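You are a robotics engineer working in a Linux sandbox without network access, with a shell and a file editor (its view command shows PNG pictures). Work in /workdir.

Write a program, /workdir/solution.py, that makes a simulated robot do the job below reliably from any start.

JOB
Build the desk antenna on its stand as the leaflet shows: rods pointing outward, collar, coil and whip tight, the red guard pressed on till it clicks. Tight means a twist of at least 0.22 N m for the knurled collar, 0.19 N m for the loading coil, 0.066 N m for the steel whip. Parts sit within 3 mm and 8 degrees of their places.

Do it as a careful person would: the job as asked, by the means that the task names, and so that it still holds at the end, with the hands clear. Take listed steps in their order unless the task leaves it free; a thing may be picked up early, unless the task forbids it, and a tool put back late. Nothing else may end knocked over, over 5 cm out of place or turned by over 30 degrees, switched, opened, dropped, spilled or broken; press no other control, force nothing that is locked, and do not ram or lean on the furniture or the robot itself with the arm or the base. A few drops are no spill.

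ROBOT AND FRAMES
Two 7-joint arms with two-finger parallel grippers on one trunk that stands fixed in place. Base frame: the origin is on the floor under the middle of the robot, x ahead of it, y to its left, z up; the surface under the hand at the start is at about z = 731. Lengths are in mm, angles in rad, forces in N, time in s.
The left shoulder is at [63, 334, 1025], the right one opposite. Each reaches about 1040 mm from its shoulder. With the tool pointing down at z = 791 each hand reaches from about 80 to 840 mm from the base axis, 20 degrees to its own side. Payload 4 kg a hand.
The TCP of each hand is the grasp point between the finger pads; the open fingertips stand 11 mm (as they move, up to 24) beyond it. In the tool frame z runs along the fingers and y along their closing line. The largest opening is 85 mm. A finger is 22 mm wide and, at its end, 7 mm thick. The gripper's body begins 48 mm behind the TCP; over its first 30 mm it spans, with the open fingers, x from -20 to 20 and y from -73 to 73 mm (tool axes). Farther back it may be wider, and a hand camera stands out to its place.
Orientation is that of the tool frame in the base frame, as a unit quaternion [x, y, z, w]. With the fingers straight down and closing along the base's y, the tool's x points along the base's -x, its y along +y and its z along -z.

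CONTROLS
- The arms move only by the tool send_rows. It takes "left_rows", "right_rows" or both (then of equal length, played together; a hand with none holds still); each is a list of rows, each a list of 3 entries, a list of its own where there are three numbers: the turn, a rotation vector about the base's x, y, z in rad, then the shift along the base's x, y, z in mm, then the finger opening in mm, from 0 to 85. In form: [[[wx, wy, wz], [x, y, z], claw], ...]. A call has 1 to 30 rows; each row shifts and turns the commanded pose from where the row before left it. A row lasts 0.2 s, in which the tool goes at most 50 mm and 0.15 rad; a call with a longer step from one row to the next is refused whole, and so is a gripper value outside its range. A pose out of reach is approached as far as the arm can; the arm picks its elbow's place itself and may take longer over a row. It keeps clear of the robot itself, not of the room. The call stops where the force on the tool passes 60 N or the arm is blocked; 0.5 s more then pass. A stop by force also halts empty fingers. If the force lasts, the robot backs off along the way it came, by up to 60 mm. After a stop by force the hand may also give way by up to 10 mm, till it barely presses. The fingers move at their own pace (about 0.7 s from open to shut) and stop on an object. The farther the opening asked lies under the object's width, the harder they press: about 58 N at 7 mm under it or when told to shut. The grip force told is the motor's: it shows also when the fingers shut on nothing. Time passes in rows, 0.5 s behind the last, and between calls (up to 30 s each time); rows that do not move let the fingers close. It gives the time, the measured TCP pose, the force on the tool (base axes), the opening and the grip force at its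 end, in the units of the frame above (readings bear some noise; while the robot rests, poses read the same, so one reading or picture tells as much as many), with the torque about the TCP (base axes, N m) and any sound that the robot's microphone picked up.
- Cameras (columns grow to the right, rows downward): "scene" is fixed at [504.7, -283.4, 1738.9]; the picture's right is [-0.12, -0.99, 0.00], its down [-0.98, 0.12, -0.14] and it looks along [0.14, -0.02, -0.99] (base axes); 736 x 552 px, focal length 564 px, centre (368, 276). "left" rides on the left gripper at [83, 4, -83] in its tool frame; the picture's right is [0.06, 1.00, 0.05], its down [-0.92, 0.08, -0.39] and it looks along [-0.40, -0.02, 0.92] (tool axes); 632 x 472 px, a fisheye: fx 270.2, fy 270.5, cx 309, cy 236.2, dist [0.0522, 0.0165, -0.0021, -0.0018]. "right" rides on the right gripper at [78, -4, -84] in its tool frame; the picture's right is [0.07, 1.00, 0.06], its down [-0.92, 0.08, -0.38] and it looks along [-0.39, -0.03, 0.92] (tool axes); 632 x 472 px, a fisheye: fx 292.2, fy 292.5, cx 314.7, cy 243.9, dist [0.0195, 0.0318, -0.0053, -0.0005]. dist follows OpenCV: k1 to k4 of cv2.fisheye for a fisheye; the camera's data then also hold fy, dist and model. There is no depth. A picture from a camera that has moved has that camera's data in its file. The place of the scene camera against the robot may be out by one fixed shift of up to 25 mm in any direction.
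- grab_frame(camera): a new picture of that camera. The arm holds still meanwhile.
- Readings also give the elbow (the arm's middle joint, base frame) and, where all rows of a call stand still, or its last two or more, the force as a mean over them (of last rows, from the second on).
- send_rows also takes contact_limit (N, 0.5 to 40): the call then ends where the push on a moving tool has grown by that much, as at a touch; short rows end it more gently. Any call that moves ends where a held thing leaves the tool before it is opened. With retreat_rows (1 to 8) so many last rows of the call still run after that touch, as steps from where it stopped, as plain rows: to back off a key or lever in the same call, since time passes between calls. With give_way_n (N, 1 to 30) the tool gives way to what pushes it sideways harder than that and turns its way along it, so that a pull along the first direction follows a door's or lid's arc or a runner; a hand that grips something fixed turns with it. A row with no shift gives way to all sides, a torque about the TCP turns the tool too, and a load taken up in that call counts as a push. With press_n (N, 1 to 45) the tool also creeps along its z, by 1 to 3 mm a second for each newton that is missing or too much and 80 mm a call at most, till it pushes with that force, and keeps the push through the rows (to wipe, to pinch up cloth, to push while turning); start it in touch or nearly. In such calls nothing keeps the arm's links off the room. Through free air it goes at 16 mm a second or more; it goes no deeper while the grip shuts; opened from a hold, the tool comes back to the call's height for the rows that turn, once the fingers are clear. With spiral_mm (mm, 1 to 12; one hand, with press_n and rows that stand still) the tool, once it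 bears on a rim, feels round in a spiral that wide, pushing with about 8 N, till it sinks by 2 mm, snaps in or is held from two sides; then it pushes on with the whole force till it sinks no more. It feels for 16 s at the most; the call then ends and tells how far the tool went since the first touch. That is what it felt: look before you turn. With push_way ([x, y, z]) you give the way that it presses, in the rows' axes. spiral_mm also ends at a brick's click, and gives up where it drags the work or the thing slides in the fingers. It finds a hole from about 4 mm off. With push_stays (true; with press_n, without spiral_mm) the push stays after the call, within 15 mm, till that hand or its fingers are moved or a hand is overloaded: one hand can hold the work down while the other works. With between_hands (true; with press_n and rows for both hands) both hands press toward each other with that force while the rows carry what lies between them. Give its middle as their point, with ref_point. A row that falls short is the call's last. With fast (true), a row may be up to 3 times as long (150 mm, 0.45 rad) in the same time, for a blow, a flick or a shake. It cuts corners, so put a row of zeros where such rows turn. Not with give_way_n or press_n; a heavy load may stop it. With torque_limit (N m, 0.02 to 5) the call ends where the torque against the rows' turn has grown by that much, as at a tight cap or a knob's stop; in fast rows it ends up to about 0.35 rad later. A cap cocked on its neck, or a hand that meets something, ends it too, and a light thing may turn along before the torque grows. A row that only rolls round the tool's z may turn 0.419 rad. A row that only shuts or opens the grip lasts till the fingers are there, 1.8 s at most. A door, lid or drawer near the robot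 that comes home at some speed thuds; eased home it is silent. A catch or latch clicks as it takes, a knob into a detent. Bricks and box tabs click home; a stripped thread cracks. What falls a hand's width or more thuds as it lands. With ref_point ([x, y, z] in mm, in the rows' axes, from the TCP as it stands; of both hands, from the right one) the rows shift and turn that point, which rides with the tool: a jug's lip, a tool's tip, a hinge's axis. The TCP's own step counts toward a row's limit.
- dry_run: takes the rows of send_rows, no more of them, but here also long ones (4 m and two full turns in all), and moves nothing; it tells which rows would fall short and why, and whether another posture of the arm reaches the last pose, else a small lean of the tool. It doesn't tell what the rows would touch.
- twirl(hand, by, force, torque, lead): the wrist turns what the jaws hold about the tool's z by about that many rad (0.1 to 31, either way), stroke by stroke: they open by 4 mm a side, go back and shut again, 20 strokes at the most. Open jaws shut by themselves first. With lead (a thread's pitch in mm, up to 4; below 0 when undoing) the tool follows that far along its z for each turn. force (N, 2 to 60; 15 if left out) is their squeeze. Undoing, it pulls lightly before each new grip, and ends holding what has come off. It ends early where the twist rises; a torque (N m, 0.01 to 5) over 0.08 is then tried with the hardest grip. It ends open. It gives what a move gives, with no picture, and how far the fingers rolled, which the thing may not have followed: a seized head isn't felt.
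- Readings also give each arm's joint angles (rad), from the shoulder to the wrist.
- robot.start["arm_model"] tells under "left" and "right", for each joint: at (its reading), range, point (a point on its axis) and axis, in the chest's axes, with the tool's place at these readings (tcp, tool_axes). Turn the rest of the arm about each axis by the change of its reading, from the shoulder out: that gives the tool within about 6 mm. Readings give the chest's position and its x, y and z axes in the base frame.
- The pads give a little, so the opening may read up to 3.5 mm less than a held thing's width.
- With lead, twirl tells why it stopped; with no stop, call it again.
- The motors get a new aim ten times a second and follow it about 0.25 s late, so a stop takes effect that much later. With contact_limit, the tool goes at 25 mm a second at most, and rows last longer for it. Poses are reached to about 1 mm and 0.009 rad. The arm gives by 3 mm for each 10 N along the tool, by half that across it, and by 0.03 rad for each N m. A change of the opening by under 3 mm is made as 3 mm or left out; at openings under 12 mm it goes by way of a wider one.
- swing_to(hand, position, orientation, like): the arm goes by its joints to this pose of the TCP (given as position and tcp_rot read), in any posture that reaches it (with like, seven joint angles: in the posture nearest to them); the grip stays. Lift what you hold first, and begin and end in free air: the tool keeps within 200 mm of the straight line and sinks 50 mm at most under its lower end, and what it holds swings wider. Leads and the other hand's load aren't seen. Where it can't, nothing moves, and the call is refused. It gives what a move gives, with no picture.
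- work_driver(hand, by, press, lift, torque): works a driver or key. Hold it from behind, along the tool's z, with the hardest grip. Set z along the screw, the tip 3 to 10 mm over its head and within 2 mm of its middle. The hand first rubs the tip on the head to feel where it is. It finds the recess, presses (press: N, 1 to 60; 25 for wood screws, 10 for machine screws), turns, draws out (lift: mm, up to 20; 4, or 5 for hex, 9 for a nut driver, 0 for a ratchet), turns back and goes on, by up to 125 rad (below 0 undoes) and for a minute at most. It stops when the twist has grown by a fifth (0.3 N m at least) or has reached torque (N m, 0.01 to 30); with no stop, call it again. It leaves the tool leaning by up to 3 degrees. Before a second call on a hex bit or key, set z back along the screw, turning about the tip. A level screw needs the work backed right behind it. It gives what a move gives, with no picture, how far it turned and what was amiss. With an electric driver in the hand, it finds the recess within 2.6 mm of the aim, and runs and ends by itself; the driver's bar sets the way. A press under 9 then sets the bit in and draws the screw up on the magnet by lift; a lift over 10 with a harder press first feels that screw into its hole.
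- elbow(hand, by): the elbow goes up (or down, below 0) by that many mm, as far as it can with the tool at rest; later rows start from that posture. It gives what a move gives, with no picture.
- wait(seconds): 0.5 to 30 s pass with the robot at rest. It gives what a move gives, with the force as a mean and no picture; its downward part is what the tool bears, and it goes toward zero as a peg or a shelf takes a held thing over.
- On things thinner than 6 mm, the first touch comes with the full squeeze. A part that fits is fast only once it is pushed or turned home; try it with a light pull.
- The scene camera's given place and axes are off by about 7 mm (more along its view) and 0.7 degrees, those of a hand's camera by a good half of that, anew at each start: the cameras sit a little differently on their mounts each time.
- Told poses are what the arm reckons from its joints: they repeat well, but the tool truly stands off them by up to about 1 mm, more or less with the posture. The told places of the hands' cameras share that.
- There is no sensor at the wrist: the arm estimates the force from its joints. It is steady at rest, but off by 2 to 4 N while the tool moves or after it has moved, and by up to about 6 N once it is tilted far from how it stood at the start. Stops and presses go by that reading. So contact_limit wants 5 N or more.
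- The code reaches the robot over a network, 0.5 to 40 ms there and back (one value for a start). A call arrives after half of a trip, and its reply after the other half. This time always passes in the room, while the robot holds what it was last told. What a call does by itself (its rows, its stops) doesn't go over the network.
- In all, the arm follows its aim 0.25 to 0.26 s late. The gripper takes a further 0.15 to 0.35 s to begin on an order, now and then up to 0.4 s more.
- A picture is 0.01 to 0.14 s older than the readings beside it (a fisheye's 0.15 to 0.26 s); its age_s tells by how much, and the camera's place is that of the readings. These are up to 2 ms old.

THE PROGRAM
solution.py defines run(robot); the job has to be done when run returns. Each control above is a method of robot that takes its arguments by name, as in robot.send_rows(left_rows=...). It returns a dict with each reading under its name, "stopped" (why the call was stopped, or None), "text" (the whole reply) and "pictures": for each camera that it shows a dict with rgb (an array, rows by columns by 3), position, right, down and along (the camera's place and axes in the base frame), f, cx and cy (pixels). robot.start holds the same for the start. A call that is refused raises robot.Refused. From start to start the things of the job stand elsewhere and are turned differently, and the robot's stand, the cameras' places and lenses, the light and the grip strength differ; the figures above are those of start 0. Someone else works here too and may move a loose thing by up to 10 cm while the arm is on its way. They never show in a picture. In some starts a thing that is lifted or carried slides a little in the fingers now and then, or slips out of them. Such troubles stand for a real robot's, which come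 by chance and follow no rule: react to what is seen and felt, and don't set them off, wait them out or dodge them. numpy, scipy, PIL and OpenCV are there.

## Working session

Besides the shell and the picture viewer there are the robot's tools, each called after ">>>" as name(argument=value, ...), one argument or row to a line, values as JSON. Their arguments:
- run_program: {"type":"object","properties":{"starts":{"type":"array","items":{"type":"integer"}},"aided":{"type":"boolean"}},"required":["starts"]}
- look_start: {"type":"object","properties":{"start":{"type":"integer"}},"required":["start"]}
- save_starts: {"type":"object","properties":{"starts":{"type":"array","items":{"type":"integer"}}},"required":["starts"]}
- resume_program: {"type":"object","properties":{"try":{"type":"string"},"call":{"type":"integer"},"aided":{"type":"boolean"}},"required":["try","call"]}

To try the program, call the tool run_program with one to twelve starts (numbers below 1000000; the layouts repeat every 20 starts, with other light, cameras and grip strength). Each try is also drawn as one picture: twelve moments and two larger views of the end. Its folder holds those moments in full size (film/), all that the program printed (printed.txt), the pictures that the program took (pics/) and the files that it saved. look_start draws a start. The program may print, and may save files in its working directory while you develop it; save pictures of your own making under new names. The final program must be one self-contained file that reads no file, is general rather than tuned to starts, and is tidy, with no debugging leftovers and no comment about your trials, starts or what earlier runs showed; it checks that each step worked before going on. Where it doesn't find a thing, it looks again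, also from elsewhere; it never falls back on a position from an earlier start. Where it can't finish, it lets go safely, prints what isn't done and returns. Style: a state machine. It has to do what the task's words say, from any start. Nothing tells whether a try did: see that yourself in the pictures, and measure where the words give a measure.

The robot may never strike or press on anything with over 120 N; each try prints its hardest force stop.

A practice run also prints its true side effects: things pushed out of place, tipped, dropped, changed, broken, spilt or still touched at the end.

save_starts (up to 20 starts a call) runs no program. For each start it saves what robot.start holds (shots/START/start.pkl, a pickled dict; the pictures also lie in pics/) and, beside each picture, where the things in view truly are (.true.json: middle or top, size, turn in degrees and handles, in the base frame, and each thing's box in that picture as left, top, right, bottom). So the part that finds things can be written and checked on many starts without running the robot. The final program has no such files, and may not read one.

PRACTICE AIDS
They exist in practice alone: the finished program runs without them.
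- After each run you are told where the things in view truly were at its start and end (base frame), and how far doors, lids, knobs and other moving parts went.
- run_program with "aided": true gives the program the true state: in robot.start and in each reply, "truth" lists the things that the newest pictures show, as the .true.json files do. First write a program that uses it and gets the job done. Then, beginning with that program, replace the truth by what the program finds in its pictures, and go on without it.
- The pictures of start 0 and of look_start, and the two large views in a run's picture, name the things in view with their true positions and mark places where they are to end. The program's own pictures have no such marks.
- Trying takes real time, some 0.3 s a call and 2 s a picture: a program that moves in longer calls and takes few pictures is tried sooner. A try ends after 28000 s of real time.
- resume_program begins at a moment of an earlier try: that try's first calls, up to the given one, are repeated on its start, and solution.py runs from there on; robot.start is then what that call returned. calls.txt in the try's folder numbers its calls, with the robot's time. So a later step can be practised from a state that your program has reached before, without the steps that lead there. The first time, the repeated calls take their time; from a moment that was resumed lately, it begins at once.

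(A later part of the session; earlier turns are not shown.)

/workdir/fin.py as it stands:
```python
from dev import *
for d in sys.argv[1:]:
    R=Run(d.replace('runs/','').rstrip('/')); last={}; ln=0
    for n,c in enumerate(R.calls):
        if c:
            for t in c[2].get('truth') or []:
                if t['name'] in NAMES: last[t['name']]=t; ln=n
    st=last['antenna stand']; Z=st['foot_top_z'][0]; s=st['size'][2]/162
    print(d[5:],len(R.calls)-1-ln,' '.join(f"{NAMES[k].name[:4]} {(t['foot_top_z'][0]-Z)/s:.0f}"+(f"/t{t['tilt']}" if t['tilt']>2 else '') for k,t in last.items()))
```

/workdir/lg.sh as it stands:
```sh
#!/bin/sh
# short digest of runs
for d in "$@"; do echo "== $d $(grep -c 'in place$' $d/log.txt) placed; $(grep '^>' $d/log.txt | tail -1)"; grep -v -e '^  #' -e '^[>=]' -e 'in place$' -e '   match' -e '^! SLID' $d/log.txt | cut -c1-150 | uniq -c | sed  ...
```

>>> run_program(
  starts=[119,121,123,127,129,130,132,133,134,136],
  aided=true,
)

```text
start 119: the program ran to its end; ended at 1828 s after 1319 calls; force stops 0; side effects: none; picture: runs/031_start119/film.png
truly, at the start (base frame, mm): antenna stand middle [701.0, -430.0, 819.0], turned -148.0 degrees; copper sleeve middle [445.0, -571.0, 765.0], turned 126.0 degrees; cross hub middle [473.0, -150.0, 747.0], turned 110.0 degrees; radial rod middle [392.0, -384.0, 751.0], turned -170.0 degrees; radial rod middle [704.0, -225.0, 751.0], turned 72.0 degrees; radial rod middle [587.0, -815.0, 751.0], turned -121.0 degrees; radial rod middle [535.0, -460.0, 751.0], turned 40.0 degrees; clamp disc middle [585.0, -197.0, 745.0], turned -162.0 degrees; insulator middle [600.0, -353.0, 747.0], turned 128.0 degrees; knurled collar middle [807.0, -208.0, 745.0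], turned 84.0 degrees; loading coil middle [861.0, -167.0, 751.0], turned 52.0 degrees; steel whip middle [624.0, -585.0, 791.0], turned -87.0 degrees; tip guard middle [632.0, -717.0, 745.0], turned -66.0 degrees; radial holder middle [545.0, -641.0, 748.0], turned -86.0 degrees; training pack middle [615.0, -1.0, 780.0], turned -111.0 degrees; whip holder middle [624.0, -585.0, 747.0], turned -72.0 degrees
truly, at the end (base frame, mm): antenna stand middle [694.0, -427.0, 819.0], turned -148.0 degrees; copper sleeve middle [694.0, -427.0, 787.0], turned -51.0 degrees; cross hub middle [694.0, -428.0, 824.0], turned -59.0 degrees; radial rod middle [728.0, -486.0, 832.0], turned -59.0 degrees; radial rod middle [635.0, -462.0, 832.0], turned -150.0 degrees; radial rod middle [751.0, -394.0, 832.0], turned 31.0 degrees; radial rod middle [659.0, -370.0, 832.0], turned 121.0 degrees; clamp disc middle [693.0, -428.0, 852.0], turned -91.0 degrees; insulator middle [693.0, -428.0, 882.0], turned 170.0 degrees; knurled collar middle [694.0, -427.0, 866.0], turned 150.0 degrees; loading coil middle [694.0, -427.0, 916.0], turned 161.0 degrees; steel whip middle [694.0, -427.0, 980.0], turned 106.0 degrees; tip guard middle [694.0, -427.0, 1026.0], turned -133.0 degrees; radial holder middle [545.0, -641.0, 748.0], turned -86.0 degrees; whip holder middle [624.0, -585.0, 747.0], turned -72.0 degrees
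The antenna is built.

start 121: the program ran to its end; ended at 1142 s after 687 calls; force stops 1, the hardest at 60 N; side effects: none; picture: runs/031_start121/film.png
truly, at the start (base frame, mm): antenna stand middle [686.0, -423.0, 828.0], turned 10.0 degrees; copper sleeve middle [545.0, -357.0, 769.0], turned -114.0 degrees; cross hub middle [454.0, -204.0, 751.0], turned 26.0 degrees; radial rod middle [577.0, -766.0, 755.0], turned -81.0 degrees; radial rod middle [411.0, -672.0, 755.0], turned 25.0 degrees; radial rod middle [474.0, -885.0, 755.0], turned -117.0 degrees; radial rod middle [597.0, -560.0, 755.0], turned 115.0 degrees; clamp disc middle [690.0, -851.0, 749.0], turned -104.0 degrees; insulator middle [808.0, -226.0, 751.0], turned -4.0 degrees; knurled collar middle [640.0, -236.0, 749.0], turned 142.0 degrees; loading coil middle [557.0, -189.0, 755.0], turned 160.0 degrees; steel whip middle [678.0, -731.0, 797.0], turned -169.0 degrees; tip guard middle [447.0, -395.0, 749.0], turned -149.0 degrees; radial holder middle [489.0, -652.0, 751.0], turned -146.0 degrees; training pack middle [590.0, -13.0, 781.0], turned -119.0 degrees; power supply middle [538.0, 91.0, 759.0], turned -133.0 degrees
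truly, at the end (base frame, mm): antenna stand middle [682.0, -420.0, 828.0], turned 8.0 degrees; copper sleeve middle [682.0, -420.0, 793.0], turned -107.0 degrees; cross hub middle [682.0, -419.0, 833.0], turned -172.0 degrees; radial rod middle [692.0, -491.0, 841.0], turned -83.0 degrees; radial rod middle [673.0, -348.0, 841.0], turned 98.0 degrees; radial rod middle [753.0, -410.0, 841.0], turned 8.0 degrees; radial rod middle [611.0, -429.0, 841.0], turned -172.0 degrees; clamp disc middle [682.0, -421.0, 863.0], turned -5.0 degrees; insulator middle [682.0, -420.0, 895.0], turned 47.0 degrees; knurled collar middle [682.0, -420.0, 878.0], turned -112.0 degrees; loading coil middle [682.0, -420.0, 932.0], turned 176.0 degrees; steel whip middle [682.0, -420.0, 1000.0], turned 35.0 degrees; tip guard middle [682.0, -420.0, 1049.0], turned -128.0 degrees; radial holder middle [489.0, -652.0, 751.0], turned -146.0 degrees; whip holder middle [678.0, -731.0, 751.0], turned -101.0 degrees
The antenna is built.

start 123: the program ran to its end; ended at 1454 s after 981 calls; force stops 0; side effects: none; picture: runs/031_start123/film.png
truly, at the start (base frame, mm): antenna stand middle [658.0, -255.0, 820.0], turned -179.0 degrees; copper sleeve middle [690.0, -416.0, 768.0], turned -163.0 degrees; cross hub middle [446.0, -309.0, 752.0], turned 127.0 degrees; radial rod middle [510.0, -130.0, 756.0], turned -176.0 degrees; radial rod middle [747.0, -631.0, 756.0], turned 160.0 degrees; radial rod middle [591.0, -643.0, 756.0], turned -73.0 degrees; radial rod middle [799.0, -368.0, 756.0], turned 8.0 degrees; clamp disc middle [368.0, -67.0, 750.0], turned 147.0 degrees; insulator middle [737.0, 71.0, 752.0], turned 84.0 degrees; knurled collar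 middle [685.0, -2.0, 750.0], turned 169.0 degrees; loading coil middle [777.0, -152.0, 756.0], turned -171.0 degrees; steel whip middle [768.0, -568.0, 793.0], turned -152.0 degrees; tip guard middle [506.0, -244.0, 750.0], turned 168.0 degrees; training pack middle [556.0, 120.0, 786.0], turned -72.0 degrees; training pack middle [600.0, 134.0, 786.0], turned -72.0 degrees; training pack middle [643.0, 148.0, 786.0], turned -72.0 degrees
truly, at the end (base frame, mm): antenna stand middle [650.0, -246.0, 820.0], turned 180.0 degrees; copper sleeve middle [650.0, -245.0, 789.0], turned -152.0 degrees; cross hub middle [650.0, -245.0, 824.0], turned 90.0 degrees; radial rod middle [586.0, -244.0, 832.0], turned 180.0 degrees; radial rod middle [651.0, -181.0, 832.0], turned 89.0 degrees; radial rod middle [650.0, -309.0, 832.0], turned -90.0 degrees; radial rod middle [715.0, -245.0, 832.0], turned 0.0 degrees; clamp disc middle [650.0, -245.0, 851.0], turned 68.0 degrees; insulator middle [649.0, -246.0, 880.0], turned -55.0 degrees; knurled collar middle [650.0, -246.0, 864.0], turned -38.0 degrees; loading coil middle [650.0, -246.0, 913.0], turned -75.0 degrees; steel whip middle [650.0, -246.0, 973.0], turned 57.0 degrees; tip guard middle [650.0, -246.0, 1017.0], turned 111.0 degrees; radial holder middle [595.0, -478.0, 752.0], turned 85.0 degrees; power supply middle [461.0, 247.0, 760.0], turned -89.0 degrees; circuit card middle [695.0, 431.0, 769.0], turned -78.0 degrees
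The antenna is built.

start 127: the program ran to its end; ended at 1327 s after 865 calls; force stops 0; side effects: none; picture: runs/031_start127/film.png
truly, at the start (base frame, mm): antenna stand middle [734.0, -236.0, 820.0], turned -104.0 degrees; copper sleeve middle [714.0, -86.0, 769.0], turned 165.0 degrees; cross hub middle [819.0, -83.0, 753.0], turned -13.0 degrees; radial rod middle [592.0, -143.0, 757.0], turned 6.0 degrees; radial rod middle [596.0, -232.0, 757.0], turned -147.0 degrees; radial rod middle [513.0, -545.0, 757.0], turned -176.0 degrees; radial rod middle [700.0, -512.0, 757.0], turned -70.0 degrees; clamp disc middle [566.0, -338.0, 751.0], turned 36.0 degrees; insulator middle [786.0, -340.0, 753.0], turned 133.0 degrees; knurled collar middle [555.0, -104.0, 751.0], turned -44.0 degrees; loading coil middle [490.0, -80.0, 757.0], turned -85.0 degrees; steel whip middle [790.0, -542.0, 794.0], turned 62.0 degrees; tip guard middle [388.0, -359.0, 751.0], turned 13.0 degrees; radial holder middle [635.0, -496.0, 754.0], turned -67.0 degrees; training pack middle [651.0, 56.0, 787.0], turned -42.0 degrees; training pack middle [681.0, 89.0, 787.0], turned -42.0 degrees
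truly, at the end (base frame, mm): antenna stand middle [728.0, -233.0, 820.0], turned -108.0 degrees; copper sleeve middle [728.0, -234.0, 790.0], turned 27.0 degrees; cross hub middle [728.0, -234.0, 825.0], turned 71.0 degrees; radial rod middle [787.0, -254.0, 832.0], turned -19.0 degrees; radial rod middle [749.0, -175.0, 832.0], turned 71.0 degrees; radial rod middle [669.0, -214.0, 832.0], turned 161.0 degrees; radial rod middle [708.0, -293.0, 832.0], turned -109.0 degrees; clamp disc middle [728.0, -234.0, 851.0], turned -29.0 degrees; insulator middle [728.0, -234.0, 879.0], turned -23.0 degrees; knurled collar middle [728.0, -233.0, 864.0], turned 55.0 degrees; loading coil middle [728.0, -233.0, 911.0], turned 99.0 degrees; steel whip middle [728.0, -233.0, 971.0], turned -50.0 degrees; tip guard middle [728.0, -233.0, 1013.0], turned -110.0 degrees; radial holder middle [635.0, -496.0, 754.0], turned -67.0 degrees; power supply middle [534.0, 299.0, 761.0], turned -51.0 degrees; whip holder middle [790.0, -542.0, 753.0], turned -58.0 degrees
The antenna is built.

start 129: the program ran to its end; ended at 1296 s after 832 calls; force stops 0; side effects: none; picture: runs/031_start129/film.png
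truly, at the start (base frame, mm): antenna stand middle [463.0, -427.0, 814.0], turned -161.0 degrees; copper sleeve middle [629.0, -102.0, 762.0], turned -27.0 degrees; cross hub middle [479.0, -183.0, 746.0], turned 53.0 degrees; radial rod middle [335.0, -585.0, 749.0], turned -146.0 degrees; radial rod middle [673.0, -303.0, 749.0], turned 5.0 degrees; radial rod middle [696.0, -709.0, 749.0], turned -63.0 degrees; radial rod middle [452.0, -582.0, 749.0], turned -84.0 degrees; clamp disc middle [601.0, -544.0, 744.0], turned -56.0 degrees; insulator middle [631.0, -373.0, 746.0], turned 112.0 degrees; knurled collar middle [674.0, -172.0, 744.0], turned -179.0 degrees; loading coil middle [701.0, -522.0, 749.0], turned 93.0 degrees; steel whip middle [596.0, -677.0, 787.0], turned 74.0 degrees; tip guard middle [597.0, -243.0, 744.0], turned -90.0 degrees; radial holder middle [524.0, -653.0, 746.0], turned -107.0 degrees; whip holder middle [596.0, -677.0, 746.0], turned -92.0 degrees; power supply middle [596.0, 102.0, 753.0], turned -124.0 degrees
truly, at the end (base frame, mm): antenna stand middle [462.0, -422.0, 814.0], turned -160.0 degrees; copper sleeve middle [462.0, -423.0, 783.0], turned -143.0 degrees; cross hub middle [462.0, -422.0, 818.0], turned 20.0 degrees; radial rod middle [485.0, -482.0, 826.0], turned -70.0 degrees; radial rod middle [440.0, -362.0, 826.0], turned 110.0 degrees; radial rod middle [402.0, -444.0, 826.0], turned -160.0 degrees; radial rod middle [522.0, -400.0, 826.0], turned 20.0 degrees; clamp disc middle [463.0, -422.0, 845.0], turned 113.0 degrees; insulator middle [463.0, -422.0, 874.0], turned 129.0 degrees; knurled collar middle [462.0, -422.0, 858.0], turned 164.0 degrees; loading coil middle [462.0, -422.0, 907.0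], turned 165.0 degrees; steel whip middle [462.0, -423.0, 968.0], turned 42.0 degrees; tip guard middle [462.0, -423.0, 1011.0], turned -130.0 degrees; radial holder middle [524.0, -653.0, 746.0], turned -107.0 degrees; whip holder middle [596.0, -677.0, 746.0], turned -92.0 degrees
The antenna is built.

start 130: the program ran to its end; ended at 1215 s after 786 calls; force stops 0; side effects: none; picture: runs/031_start130/film.png
truly, at the start (base frame, mm): antenna stand middle [464.0, -380.0, 817.0], turned 147.0 degrees; copper sleeve middle [428.0, -472.0, 763.0], turned -37.0 degrees; cross hub middle [581.0, -433.0, 746.0], turned -23.0 degrees; radial rod middle [683.0, -310.0, 750.0], turned -109.0 degrees; radial rod middle [628.0, -548.0, 750.0], turned -20.0 degrees; radial rod middle [711.0, -425.0, 750.0], turned 136.0 degrees; radial rod middle [515.0, -725.0, 750.0], turned -167.0 degrees; clamp disc middle [440.0, -37.0, 744.0], turned 148.0 degrees; insulator middle [501.0, -211.0, 746.0], turned -37.0 degrees; knurled collar middle [543.0, -195.0, 744.0], turned 121.0 degrees; loading coil middle [687.0, -196.0, 750.0], turned -54.0 degrees; steel whip middle [601.0, -654.0, 789.0], turned -133.0 degrees; tip guard middle [586.0, -360.0, 744.0], turned 124.0 degrees; radial holder middle [483.0, -607.0, 746.0], turned -91.0 degrees; whip holder middle [601.0, -654.0, 746.0], turned -103.0 degrees; training pack middle [624.0, 5.0, 783.0], turned -54.0 degrees
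truly, at the end (base frame, mm): antenna stand middle [464.0, -377.0, 817.0], turned 148.0 degrees; copper sleeve middle [464.0, -377.0, 785.0], turned 36.0 degrees; cross hub middle [463.0, -376.0, 821.0], turned -31.0 degrees; radial rod middle [429.0, -433.0, 829.0], turned -121.0 degrees; radial rod middle [520.0, -411.0, 829.0], turned -31.0 degrees; radial rod middle [498.0, -319.0, 829.0], turned 58.0 degrees; radial rod middle [406.0, -342.0, 829.0], turned 149.0 degrees; clamp disc middle [464.0, -376.0, 849.0], turned 159.0 degrees; insulator middle [464.0, -376.0, 879.0], turned -88.0 degrees; knurled collar middle [464.0, -377.0, 863.0], turned 67.0 degrees; loading coil middle [464.0, -377.0, 913.0], turned 174.0 degrees; steel whip middle [464.0, -377.0, 976.0], turned -107.0 degrees; tip guard middle [464.0, -377.0, 1021.0], turned -122.0 degrees; radial holder middle [483.0, -607.0, 746.0], turned -91.0 degrees; whip holder middle [601.0, -654.0, 746.0], turned -103.0 degrees; cooling fan middle [601.0, 228.0, 757.0], turned -117.0 degrees
The antenna is built.

start 132: the program ran to its end; ended at 1186 s after 771 calls; force stops 0; side effects: none; picture: runs/031_start132/film.png
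truly, at the start (base frame, mm): antenna stand middle [602.0, -389.0, 814.0], turned -84.0 degrees; copper sleeve middle [470.0, -255.0, 760.0], turned -74.0 degrees; cross hub middle [731.0, -177.0, 744.0], turned 16.0 degrees; radial rod middle [767.0, -402.0, 748.0], turned 59.0 degrees; radial rod middle [516.0, -575.0, 748.0], turned 102.0 degrees; radial rod middle [386.0, -352.0, 748.0], turned 117.0 degrees; radial rod middle [588.0, -749.0, 748.0], turned -113.0 degrees; clamp disc middle [511.0, -141.0, 742.0], turned -61.0 degrees; insulator middle [551.0, -249.0, 744.0], turned 166.0 degrees; knurled collar middle [746.0, -115.0, 742.0], turned -161.0 degrees; loading coil middle [701.0, -622.0, 748.0], turned -80.0 degrees; steel whip middle [752.0, -598.0, 786.0], turned 118.0 degrees; tip guard middle [680.0, -126.0, 742.0], turned -69.0 degrees; power supply middle [514.0, 159.0, 752.0], turned -137.0 degrees; radial holder middle [544.0, -584.0, 744.0], turned -49.0 degrees; training pack middle [646.0, 86.0, 778.0], turned -141.0 degrees
truly, at the end (base frame, mm): antenna stand middle [600.0, -387.0, 814.0], turned -85.0 degrees; copper sleeve middle [600.0, -386.0, 782.0], turned -53.0 degrees; cross hub middle [600.0, -387.0, 818.0], turned 4.0 degrees; radial rod middle [604.0, -452.0, 826.0], turned -86.0 degrees; radial rod middle [665.0, -384.0, 826.0], turned 3.0 degrees; radial rod middle [535.0, -391.0, 826.0], turned -176.0 degrees; radial rod middle [595.0, -322.0, 826.0], turned 94.0 degrees; clamp disc middle [599.0, -387.0, 846.0], turned -103.0 degrees; insulator middle [600.0, -386.0, 875.0], turned -43.0 degrees; knurled collar middle [600.0, -387.0, 859.0], turned -104.0 degrees; loading coil middle [600.0, -387.0, 909.0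], turned 177.0 degrees; steel whip middle [600.0, -386.0, 971.0], turned 101.0 degrees; tip guard middle [600.0, -386.0, 1015.0], turned -109.0 degrees; radial holder middle [544.0, -584.0, 744.0], turned -49.0 degrees; power supply middle [514.0, 159.0, 752.0], turned -137.0 degrees
The antenna is built.

start 133: the program ran to its end; ended at 1328 s after 880 calls; force stops 0; side effects: none; picture: runs/031_start133/film.png
truly, at the start (base frame, mm): antenna stand middle [482.0, -269.0, 815.0], turned 68.0 degrees; copper sleeve middle [626.0, -388.0, 762.0], turned 159.0 degrees; cross hub middle [687.0, -527.0, 746.0], turned -47.0 degrees; radial rod middle [466.0, -545.0, 750.0], turned 163.0 degrees; radial rod middle [507.0, -460.0, 750.0], turned 96.0 degrees; radial rod middle [497.0, -620.0, 750.0], turned -7.0 degrees; radial rod middle [520.0, -781.0, 750.0], turned 75.0 degrees; clamp disc middle [706.0, -456.0, 744.0], turned 76.0 degrees; insulator middle [623.0, -220.0, 746.0], turned 39.0 degrees; knurled collar middle [629.0, -159.0, 744.0], turned -158.0 degrees; loading coil middle [761.0, -328.0, 750.0], turned -84.0 degrees; steel whip middle [658.0, -748.0, 787.0], turned -124.0 degrees; tip guard middle [315.0, -497.0, 744.0], turned -65.0 degrees; radial holder middle [626.0, -632.0, 747.0], turned -156.0 degrees; training pack middle [636.0, -29.0, 780.0], turned -116.0 degrees; whip holder middle [658.0, -748.0, 746.0], turned -106.0 degrees
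truly, at the end (base frame, mm): antenna stand middle [478.0, -268.0, 815.0], turned 65.0 degrees; copper sleeve middle [478.0, -268.0, 783.0], turned 35.0 degrees; cross hub middle [478.0, -267.0, 819.0], turned 65.0 degrees; radial rod middle [420.0, -239.0, 827.0], turned 154.0 degrees; radial rod middle [536.0, -294.0, 826.0], turned -25.0 degrees; radial rod middle [506.0, -209.0, 827.0], turned 64.0 degrees; radial rod middle [450.0, -325.0, 827.0], turned -115.0 degrees; clamp disc middle [478.0, -267.0, 846.0], turned 93.0 degrees; insulator middle [479.0, -268.0, 874.0], turned -35.0 degrees; knurled collar middle [478.0, -268.0, 859.0], turned -18.0 degrees; loading coil middle [478.0, -268.0, 908.0], turned -45.0 degrees; steel whip middle [479.0, -268.0, 969.0], turned 129.0 degrees; tip guard middle [479.0, -268.0, 1012.0], turned 124.0 degrees; radial holder middle [626.0, -632.0, 747.0], turned -156.0 degrees
The antenna is built.

start 134: the program ran to its end; ended at 1230 s after 823 calls; force stops 0; side effects: none; picture: runs/031_start134/film.png
truly, at the start (base frame, mm): antenna stand middle [656.0, -274.0, 804.0], turned -96.0 degrees; copper sleeve middle [819.0, -246.0, 751.0], turned -143.0 degrees; cross hub middle [448.0, -236.0, 735.0], turned -63.0 degrees; radial rod middle [728.0, -690.0, 739.0], turned 25.0 degrees; radial rod middle [718.0, -499.0, 739.0], turned -6.0 degrees; radial rod middle [551.0, -388.0, 739.0], turned -105.0 degrees; radial rod middle [421.0, -589.0, 739.0], turned 121.0 degrees; clamp disc middle [709.0, -61.0, 733.0], turned 72.0 degrees; insulator middle [650.0, -415.0, 735.0], turned -78.0 degrees; knurled collar middle [609.0, -95.0, 733.0], turned 65.0 degrees; loading coil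 middle [604.0, -169.0, 739.0], turned 2.0 degrees; steel whip middle [834.0, -574.0, 777.0], turned 88.0 degrees; tip guard middle [565.0, -8.0, 733.0], turned 49.0 degrees; radial holder middle [561.0, -569.0, 735.0], turned -115.0 degrees; whip holder middle [834.0, -574.0, 735.0], turned -61.0 degrees
truly, at the end (base frame, mm): antenna stand middle [648.0, -267.0, 804.0], turned -100.0 degrees; copper sleeve middle [648.0, -267.0, 773.0], turned -34.0 degrees; cross hub middle [648.0, -267.0, 809.0], turned 80.0 degrees; radial rod middle [660.0, -202.0, 817.0], turned 80.0 degrees; radial rod middle [712.0, -278.0, 816.0], turned -10.0 degrees; radial rod middle [584.0, -255.0, 817.0], turned 170.0 degrees; radial rod middle [636.0, -330.0, 816.0], turned -100.0 degrees; clamp disc middle [649.0, -267.0, 836.0], turned 16.0 degrees; insulator middle [649.0, -267.0, 865.0], turned -15.0 degrees; knurled collar middle [648.0, -267.0, 849.0], turned 68.0 degrees; loading coil middle [648.0, -267.0, 898.0], turned 123.0 degrees; steel whip middle [648.0, -267.0, 960.0], turned -71.0 degrees; tip guard middle [648.0, -267.0, 1004.0], turned -44.0 degrees; radial holder middle [561.0, -569.0, 735.0], turned -115.0 degrees; power supply middle [551.0, 245.0, 742.0], turned -52.0 degrees; cooling fan middle [657.0, 247.0, 745.0], turned -54.0 degrees
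The antenna is built.

start 136: the program ran to its end; ended at 1249 s after 806 calls; force stops 0; side effects: none; picture: runs/031_start136/film.png
truly, at the start (base frame, mm): antenna stand middle [616.0, -303.0, 831.0], turned 175.0 degrees; copper sleeve middle [398.0, -403.0, 772.0], turned -170.0 degrees; cross hub middle [434.0, -70.0, 754.0], turned 170.0 degrees; radial rod middle [596.0, -434.0, 758.0], turned 16.0 degrees; radial rod middle [361.0, -459.0, 758.0], turned -179.0 degrees; radial rod middle [594.0, -763.0, 758.0], turned -70.0 degrees; radial rod middle [688.0, -536.0, 758.0], turned 170.0 degrees; clamp disc middle [656.0, -63.0, 752.0], turned 69.0 degrees; insulator middle [652.0, -179.0, 754.0], turned 95.0 degrees; knurled collar middle [479.0, -172.0, 752.0], turned 142.0 degrees; loading coil middle [745.0, -332.0, 758.0], turned 117.0 degrees; steel whip middle [576.0, -634.0, 800.0], turned 104.0 degrees; tip guard middle [421.0, -309.0, 752.0], turned -109.0 degrees; radial holder middle [487.0, -539.0, 755.0], turned -84.0 degrees; training pack middle [597.0, 41.0, 787.0], turned -97.0 degrees; whip holder middle [576.0, -634.0, 754.0], turned -118.0 degrees
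truly, at the end (base frame, mm): antenna stand middle [615.0, -301.0, 831.0], turned 175.0 degrees; copper sleeve middle [616.0, -300.0, 796.0], turned 4.0 degrees; cross hub middle [616.0, -301.0, 835.0], turned 174.0 degrees; radial rod middle [687.0, -309.0, 844.0], turned -6.0 degrees; radial rod middle [609.0, -372.0, 844.0], turned -95.0 degrees; radial rod middle [624.0, -230.0, 844.0], turned 84.0 degrees; radial rod middle [545.0, -293.0, 844.0], turned 174.0 degrees; clamp disc middle [616.0, -302.0, 865.0], turned -70.0 degrees; insulator middle [616.0, -301.0, 897.0], turned 45.0 degrees; knurled collar middle [615.0, -301.0, 880.0], turned -7.0 degrees; loading coil middle [615.0, -301.0, 934.0], turned -172.0 degrees; steel whip middle [615.0, -301.0, 1002.0], turned 162.0 degrees; tip guard middle [615.0, -301.0, 1051.0], turned -92.0 degrees; radial holder middle [487.0, -539.0, 755.0], turned -84.0 degrees; whip holder middle [576.0, -634.0, 754.0], turned -118.0 degrees; power supply middle [552.0, 204.0, 761.0], turned -43.0 degrees
The antenna is built.
```

```bash
cd /workdir && N=14 ./lg.sh runs/031* 2>&1 | cut -c1-220; python3 fin.py runs/031* | cut -c1-200
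```

```text
== runs/031_start119 20 placed; > withdraw guard call 1317 cpu 161 wall 3254
hub, carry: the part slipped out of the fingers
disc, carry: the part slipped out of the fingers
! UNFLIP left 841 [0.808, 0.534, 1.88, 1.539, 2.403, -1.618, -2.325]
! -> [0.002, 0.01, 0.234, 1.785, -0.466, 0.438, 0.564]
whip, pick: the holder hangs on the whip
The antenna is built.
== runs/031_start121 12 placed; > withdraw guard call 685 cpu 82 wall 1892
! UNFLIP left 481 [0.883, 0.333, 1.663, 1.525, 2.634, -1.457, -2.55]
! -> [-0.344, 0.021, -0.119, 1.77, -0.442, 0.438, 0.536]
whip, pick: the holder hangs on the whip
The antenna is built.
== runs/031_start123 15 placed; > withdraw guard call 979 cpu 108 wall 2358
rod, pick: the fingers shut to 0 mm instead of 13
coil, pick: the coil is no longer where it was
whip, pick: the holder hangs on the whip
The antenna is built.
== runs/031_start127 12 placed; > withdraw guard call 863 cpu 116 wall 2202
! UNFLIP left 455 [0.838, 0.468, 1.822, 1.52, 2.473, -1.574, -2.395]
! -> [-0.499, 0.026, -0.279, 1.763, -0.414, 0.438, 0.515]
coil, pick: the coil is no longer where it was
whip, pick: the holder hangs on the whip
The antenna is built.
== runs/031_start129 15 placed; > withdraw guard call 830 cpu 115 wall 2154
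sleeve, carry: the part slipped out of the fingers
The antenna is built.
== runs/031_start130 12 placed; > withdraw guard call 784 cpu 105 wall 2059
The antenna is built.
== runs/031_start132 12 placed; > withdraw guard call 769 cpu 83 wall 2006
coil, set_down: the part slipped out of the fingers
! UNFLIP left 729 [-0.347, 0.075, -0.023, 1.531, 3.056, -1.285, -2.972]
! -> [-0.14, 0.016, 0.093, 1.772, -0.443, 0.45, 0.538]
The antenna is built.
== runs/031_start133 12 placed; > withdraw guard call 878 cpu 88 wall 2172
      4 whip, pick: the holder hangs on the whip
The antenna is built.
== runs/031_start134 12 placed; > withdraw guard call 821 cpu 107 wall 2151
whip, pick: the holder hangs on the whip
guard, pick: the guard is no longer where it was
The antenna is built.
== runs/031_start136 12 placed; > withdraw guard call 804 cpu 89 wall 2059
The antenna is built.
031_start119 0 stan 0 slee 22 hub 77 rod 80 disc 106 insu 135 coll 121 coil 153 whip 196 guar 278
031_start121 0 stan 0 slee 22 hub 77 rod 81 disc 107 insu 135 coll 121 coil 153 whip 197 guar 279
031_start123 0 stan 0 slee 22 hub 77 rod 80 disc 106 insu 135 coll 121 coil 153 whip 196 guar 279
031_start127 0 stan 0 slee 23 hub 76 rod 80 disc 106 insu 134 coll 120 coil 152 whip 196 guar 279
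031_start129 0 stan 0 slee 22/t180 hub 77 rod 80 disc 106 insu 135 coll 121 coil 153 whip 197 guar 279
031_start130 0 stan 0 slee 22 hub 76 rod 80 disc 106 insu 135 coll 120 coil 153 whip 196 guar 278
031_start132 0 stan 0 slee 23 hub 76 rod 80 disc 106 insu 134 coll 120 coil 153 whip 196 guar 278
031_start133 0 stan 0 slee 23 hub 76 rod 80 disc 107 insu 135 coll 120 coil 153 whip 195 guar 278
031_start134 0 stan 0 slee 23 hub 76 rod 80 disc 106 insu 134 coll 121 coil 153 whip 196 guar 278
031_start136 0 stan 0 slee 23 hub 77 rod 81 disc 107 insu 136 coll 122 coil 154 whip 197 guar 280
```

```bash
cd /workdir && python3 t71.py runs/031* 2>&1 | cut -c1-220; cat lg.sh; cat devtail.py
```

```text
031/119 | collar Fz3 back2 off2.9 | coil Fz2 back1 off2.7 | whip Fz3 back1 off3.9 s1.00 lean35 tip x-34 z-38
031/121 | collar Fz3 back1 off2.6 | coil Fz3 back1 off1.9 | whip Fz2 back0 off6.3 s1.07 lean30 tip x33 z-46
031/123 | collar Fz2 back1 off3.4 | coil Fz4 back1 off5.6 | whip Fz3 back1 off4.9 s0.95 lean30 tip x-28 z-38
031/127 | collar Fz2 back1 off2.8 | coil Fz1 back1 off4.6 | whip Fz2 back1 off4.4 s0.93 lean30 tip x27 z-37
031/129 | collar Fz3 back1 off2.3 | coil Fz3 back1 off2.9 | whip Fz3 back1 off2.4 s0.95 lean30 tip x-28 z-38
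031/130 | collar Fz2 back1 off7.6 | coil Fz3 back1 off2.6 | whip Fz4 back1 off2.3 s0.99 lean30 tip x-29 z-41
031/132 | collar Fz2 back0 off3.7 | coil Fz2 back1 off2.3 | whip Fz3 back1 off2.4 s0.97 lean30 tip x28 z-40
031/133 | collar Fz3 back1 off4.5 | coil Fz2 back0 off2.7 | whip Fz2 back1 off2.3 s0.95 lean30 tip x28 z-38
031/134 | collar Fz2 back1 off4.6 | coil Fz2 back1 off3.8 | whip Fz2 back1 off4.2 s0.97 lean30 tip x29 z-39
031/136 | collar Fz3 back1 off8.3 | coil Fz3 back1 off5.0 | whip Fz3 back1 off8.5 s1.07 lean30 tip x-32 z-45
#!/bin/sh
# short digest of runs
for d in "$@"; do echo "== $d $(grep -c 'in place$' $d/log.txt) placed; $(grep '^>' $d/log.txt | tail -1)"; grep -v -e '^  #' -e '^[>=]' -e 'in place$' -e '   match' -e '^! SLID' $d/log.txt | cut -c1-150 | uniq -c | sed 's/^ *1 //' | tail -${N:-14}; done


# ======== development only
import sys,time,pickle,traceback,os
np.set_printoptions(suppress=True,precision=1,linewidth=200)
_run=run
TN={'stand':'antenna stand','sleeve':'copper sleeve','hub':'cross hub','rod':'radial rod','disc':'clamp disc','collar':'knurled collar','insulator':'insulator','coil':'loading coil','whip':'steel whip','guard':'tip guard'}
class Spy:
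    def __init__(s,r):
        s.r=r; s.start=r.start; s.Refused=r.Refused; s.n=0; s.truth=r.start.get('truth') or []; s.f=open('replies.pkl','wb'); s.keep('start',{},r.start)
        s.dropped=set(); s.rng=np.random.default_rng(int(time.time()*1e6)%2**32); s.state=None
    def keep(s,name,k,a):
        a=dict(a); a['pictures']={c:{x:y for x,y in p.items() if x!='rgb'} for c,p in (a.get('pictures') or {}).items()}; pickle.dump((name,k,a),s.f); s.f.flush()
    B=rel=None
    def watch(s,a):
        B=s.B
        if not(B and B.hold): s.rel=None; return ''
        T=[x for x in s.truth if x['name']==TN[B.part.kind.name]]
        if not T: return ''
        tool=Pose(np.array(a['right_position']),Rotation.from_quat(a['right_tcp_rot']).as_matrix()); c=(tool*B.hold.inverse())(B.part.kind.shape.middle*B.scale)
        x=min(T,key=lambda x:length(x['centre']-c)); rel=tool.inverse()(x['centre']); out=f"| z{x['foot_top_z'][0]:.0f} y{x['yaw']:.0f} t{x['tilt']}"
        if s.rel is None or B.arm.asked>0: s.rel=rel
        elif length(rel-s.rel)>2: out+=f"\n! SLID {B.part.kind.name} call {s.n} {tool.R@(rel-s.rel)} t{x['tilt']}"; s.rel=rel
        return out
    def __getattr__(s,name):
        def call(**k):
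            B=s.B
            if DROPS and name=='send_rows' and B and B.hold and s.state=='carry' and len(k.get('right_rows',()))>=10 and len(B.mounted) not in s.dropped:
                s.dropped.add(len(B.mounted))
                if s.rng.random()<DROPS.get(B.part.kind.name,0):
                    rows=k['right_rows']; i=int(s.rng.integers(0,len(rows)-6))
                    call(right_rows=rows[:i]+[[r[0],r[1],min(85,B.plan.width+10)] for r in rows[i:i+5]]); a=dict(call(right_rows=[[[0,0,0],[0,0,0],0]]))
                    print('! INJECTED DROP',B.part.kind.name,'call',s.n,'height',round(B.held_pose().p[2]-B.bench.table+sum(r[1][2] for r in rows[:i+1]))); a['stopped']='the held thing left the tool'; return a
            s.n+=1
            try: a=getattr(s.r,name)(**k)
            except s.Refused as e: print('  #',s.n,name,'REFUSED',e); s.keep(name,k,{'refused':str(e)}); raise
            s.keep(name,k,a)
            if name=='grab_frame': s.truth=a.get('truth') or []; print('  #',s.n,'pic')
            elif name=='dry_run':
                if any('would fall short' in x for x in a): print('  #',s.n,'SHORT',a['text'][29:200])
            else:
                s.truth=a.get('truth') or []
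                o={x:y for x,y in k.items() if not x.endswith('rows') and x!='push_way'}
                ex={x[:30]:y for x,y in a.items() if not x.startswith(('left_','right_','chest','stopped','stops')) and 'joints allow' not in x and x not in('text','pictures','truth','clock')}
                if 'left_rows' in k: print('  #',s.n,'LEFT',len(k['left_rows']),o,a['left_position'],a['left_ft_force'],a['left_joint angles'],'RF',a['right_ft_force'],a['stopped'],ex); return a
                print('  #',s.n,a['clock'],len(k.get('right_rows',())),*[f'{x[:7]}={y}' for x,y in o.items()],np.array(a['right_position']),'F',np.array(a['right_ft_force']),'T',a['right_wrist_torque'][2],'w',a['right_grip_width'],int(a['right_grip_force']),'q',np.array(a['right_joint angles'])[[2,4,5,6]],(a['stopped'] or '').replace('(right hand)','').split(';')[0][:110],ex or '',s.watch(a))
            return a
        return call
def verr(B,t):
    c=t.pose(t.kind.shape.middle*B.scale); T=[x for x in B.arm.robot.truth if x['name']==TN.get(t.kind.name)]
    if not T: return ''
    x=min(T,key=lambda x:length(x['centre']-c)); return f"{t.kind.name[:4]}{c-x['centre']} y{x['yaw']:.0f} t{x['tilt']}"
def wrapm(name,after=None):
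    f=getattr(Builder,name)
    def g(B,*a,**k):
        B.arm.robot.B=B
        state=name.upper() in State.__members__
        if state:
            B.arm.robot.state=name
            print('>',name,B.step.kind.name,'call',B.arm.robot.n,'cpu',round(time.process_time()),'wall',round(time.time()-T0))
            if B.stand is not None and B.room.things[1:]: snap(B,name)
        r=f(B,*a,**k)
        if after: print('=',name,after(B,r))
        return r
    setattr(Builder,name,g)
class P_(pickle.Pickler):
    def persistent_id(s,o):
        if isinstance(o,Kind): return [k for k,v in globals().items() if v is o][0]
        if isinstance(o,type) and globals().get(o.__name__) is o and o.__module__==__name__: return o.__name__
class U_(pickle.Unpickler):
    def persistent_load(s,i): return globals()[i]
def snap(B,name):
    os.makedirs('snap',exist_ok=True)
    if getattr(B,'_cl',None)!=id(B.room.clutter): B._cl=id(B.room.clutter); np.savez_compressed('snap/room.npz',c=B.room.clutter,b=B.room.bare)
    d={k:v for k,v in vars(B).items() if k not in('arm','helper','room','views','_cl') and not isinstance(v,View)}
    P_(open(f'snap/{B.arm.robot.n}_{name}.pkl','wb')).dump((d,B.room.things,B.arm.asked))
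def unsnap(B,f):
    d,things,asked=U_(open(f,'rb')).load(); vars(B.bench).update(vars(d.pop('bench'))); vars(B).update(d); B.room.things=things; B.arm.asked=asked
    z=np.load(os.path.dirname(f)+'/room.npz'); B.room.clutter,B.room.bare=z['c'],z['b']
def held(B): return verr(B,Thing(B.part.kind,B.held_pose())) if B.hold else ''
AFTER={'survey':lambda B,r:(round(B.bench.table,1),round(B.scale,3),verr(B,B.stand)),
 'calibrate':lambda B,r:(B.bench.mount.p,round(B.bench.table,1),round(B.scale,3),verr(B,B.stand)),
 'find':lambda B,r:f"{B.bench.mount.p} {B.bench.table:.1f} {B.scale:.3f} yaw {bearing(B.stand.pose.R[:,0])/DEG:.1f} "+' '.join(f'{t.kind.name[:4]}{t.pose.p[:2].astype(int)}{match(t,nearest_views(B.views,t.pose.p,4)):.2f}' for t in B.room.things),
 'choose':lambda B,r:B.part and B.plan and f"{B.part.kind.name} {B.part.pose.p} mount={B.mounting} cost {B.plan.cost:.1f} lean {length(lean_of(B.part.pose*B.plan.hold))/DEG:.0f}>{length(lean_of(B.plan.targets[0]*B.plan.hold))/DEG:.0f} open+{B.plan.opening-B.plan.width:.0f}",
 'update_hold':lambda B,r:f"{B.hold.p-B.plan.hold.p} {held(B)}",
 'steady':lambda B,r:f"{len(B.helper.way_back)} {B.helper.arm.tool.p} z{10*B.helper.arm.tool.R[:,2]} x{10*B.helper.arm.tool.R[:,0]} F{B.helper.arm.force} q{B.helper.arm.reading('joint angles')}",
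 'locate_stand':lambda B,r:f"{r} {B.stand.pose.p} {verr(B,B.stand)} "+(f"hub {B.mounted[1].pose.p} {bearing(B.mounted[1].pose.R[:,0])/DEG:.1f} {verr(B,B.mounted[1])}" if B.step.kind is ROD else ''),
 'lower':lambda B,r:f'above {r:.1f} {B.held_pose().p}',
 'screw':lambda B,r:f'{B.gauge.twist(1)[0]:.2f} turns {B.turns:.2f} above {B.above:.1f} {held(B)} {verr(B,B.stand)}',
 'tighten':lambda B,r:B.gauge.loaded and f'{r.name} n {len(B.gauge.loaded)} twist {B.gauge.twist(len(B.gauge.loaded))[0]:.2f} last3 {B.gauge.twist(3)[0]:.2f} sd {np.std(B.gauge.idle):.3f} grip {B.arm.strength:.0f} {held(B)} {verr(B,B.stand)}',
 'stroke':lambda B,r:np.array(r)/DEG,
 'examine':lambda B,r:r,
 'search':lambda B,r:B.part and f'{B.part.pose.p} up {B.part.pose.R[2]*10} {verr(B,B.part)}',
 'release':lambda B,r:' '.join(verr(B,t) for t in [B.stand]+[t for t in B.mounted[:-1] if t.kind in(COLLAR,COIL)]+B.mounted[-1:])}
for _n in {s.name.lower() for s in State}-{'done'}|set(AFTER):
    if hasattr(Builder,_n): wrapm(_n,AFTER.get(_n))
_match=match
def match(t,views,*a):
    r=_match(t,views,*a); who=sys._getframe(1).f_code.co_name
    if who in('pick','in_place','tell_ends','calibrate','look_alike') or t.kind is HOLDER: print('   match',who,t.kind.name,round(float(r),2))
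    return r
_sp=settle_pose
def settle_pose(t,views):
    r=_sp(t,views); print('= settle_pose',t.kind.name,round(float(r),2),t.pose.p,t.pose.R[2]*10); return r
_uf=Arm.unflip
def unflip(a):
    print('! UNFLIP',a.side,a.robot.n,a.reading('joint angles')); _uf(a); print('! ->',a.reading('joint angles'))
Arm.unflip=unflip
RESUME=None
DROPS={}
def run(robot):
    global T0
    T0=time.time(); out=sys.stdout; sys.stdout=open('log.txt','w',buffering=1)
    spy=Spy(robot)
    if RESUME and robot.start['clock']>0:
        n,name=os.path.basename(RESUME)[:-4].split('_',1); spy.n=int(n)
        def survey(B): unsnap(B,RESUME); return State[name.upper()]
        Builder.survey=survey
    try: _run(spy)
    except Exception: traceback.print_exc(file=sys.stdout)
    finally: sys.stdout=out
    print(open('log.txt').read().splitlines()[-1][:150])
```

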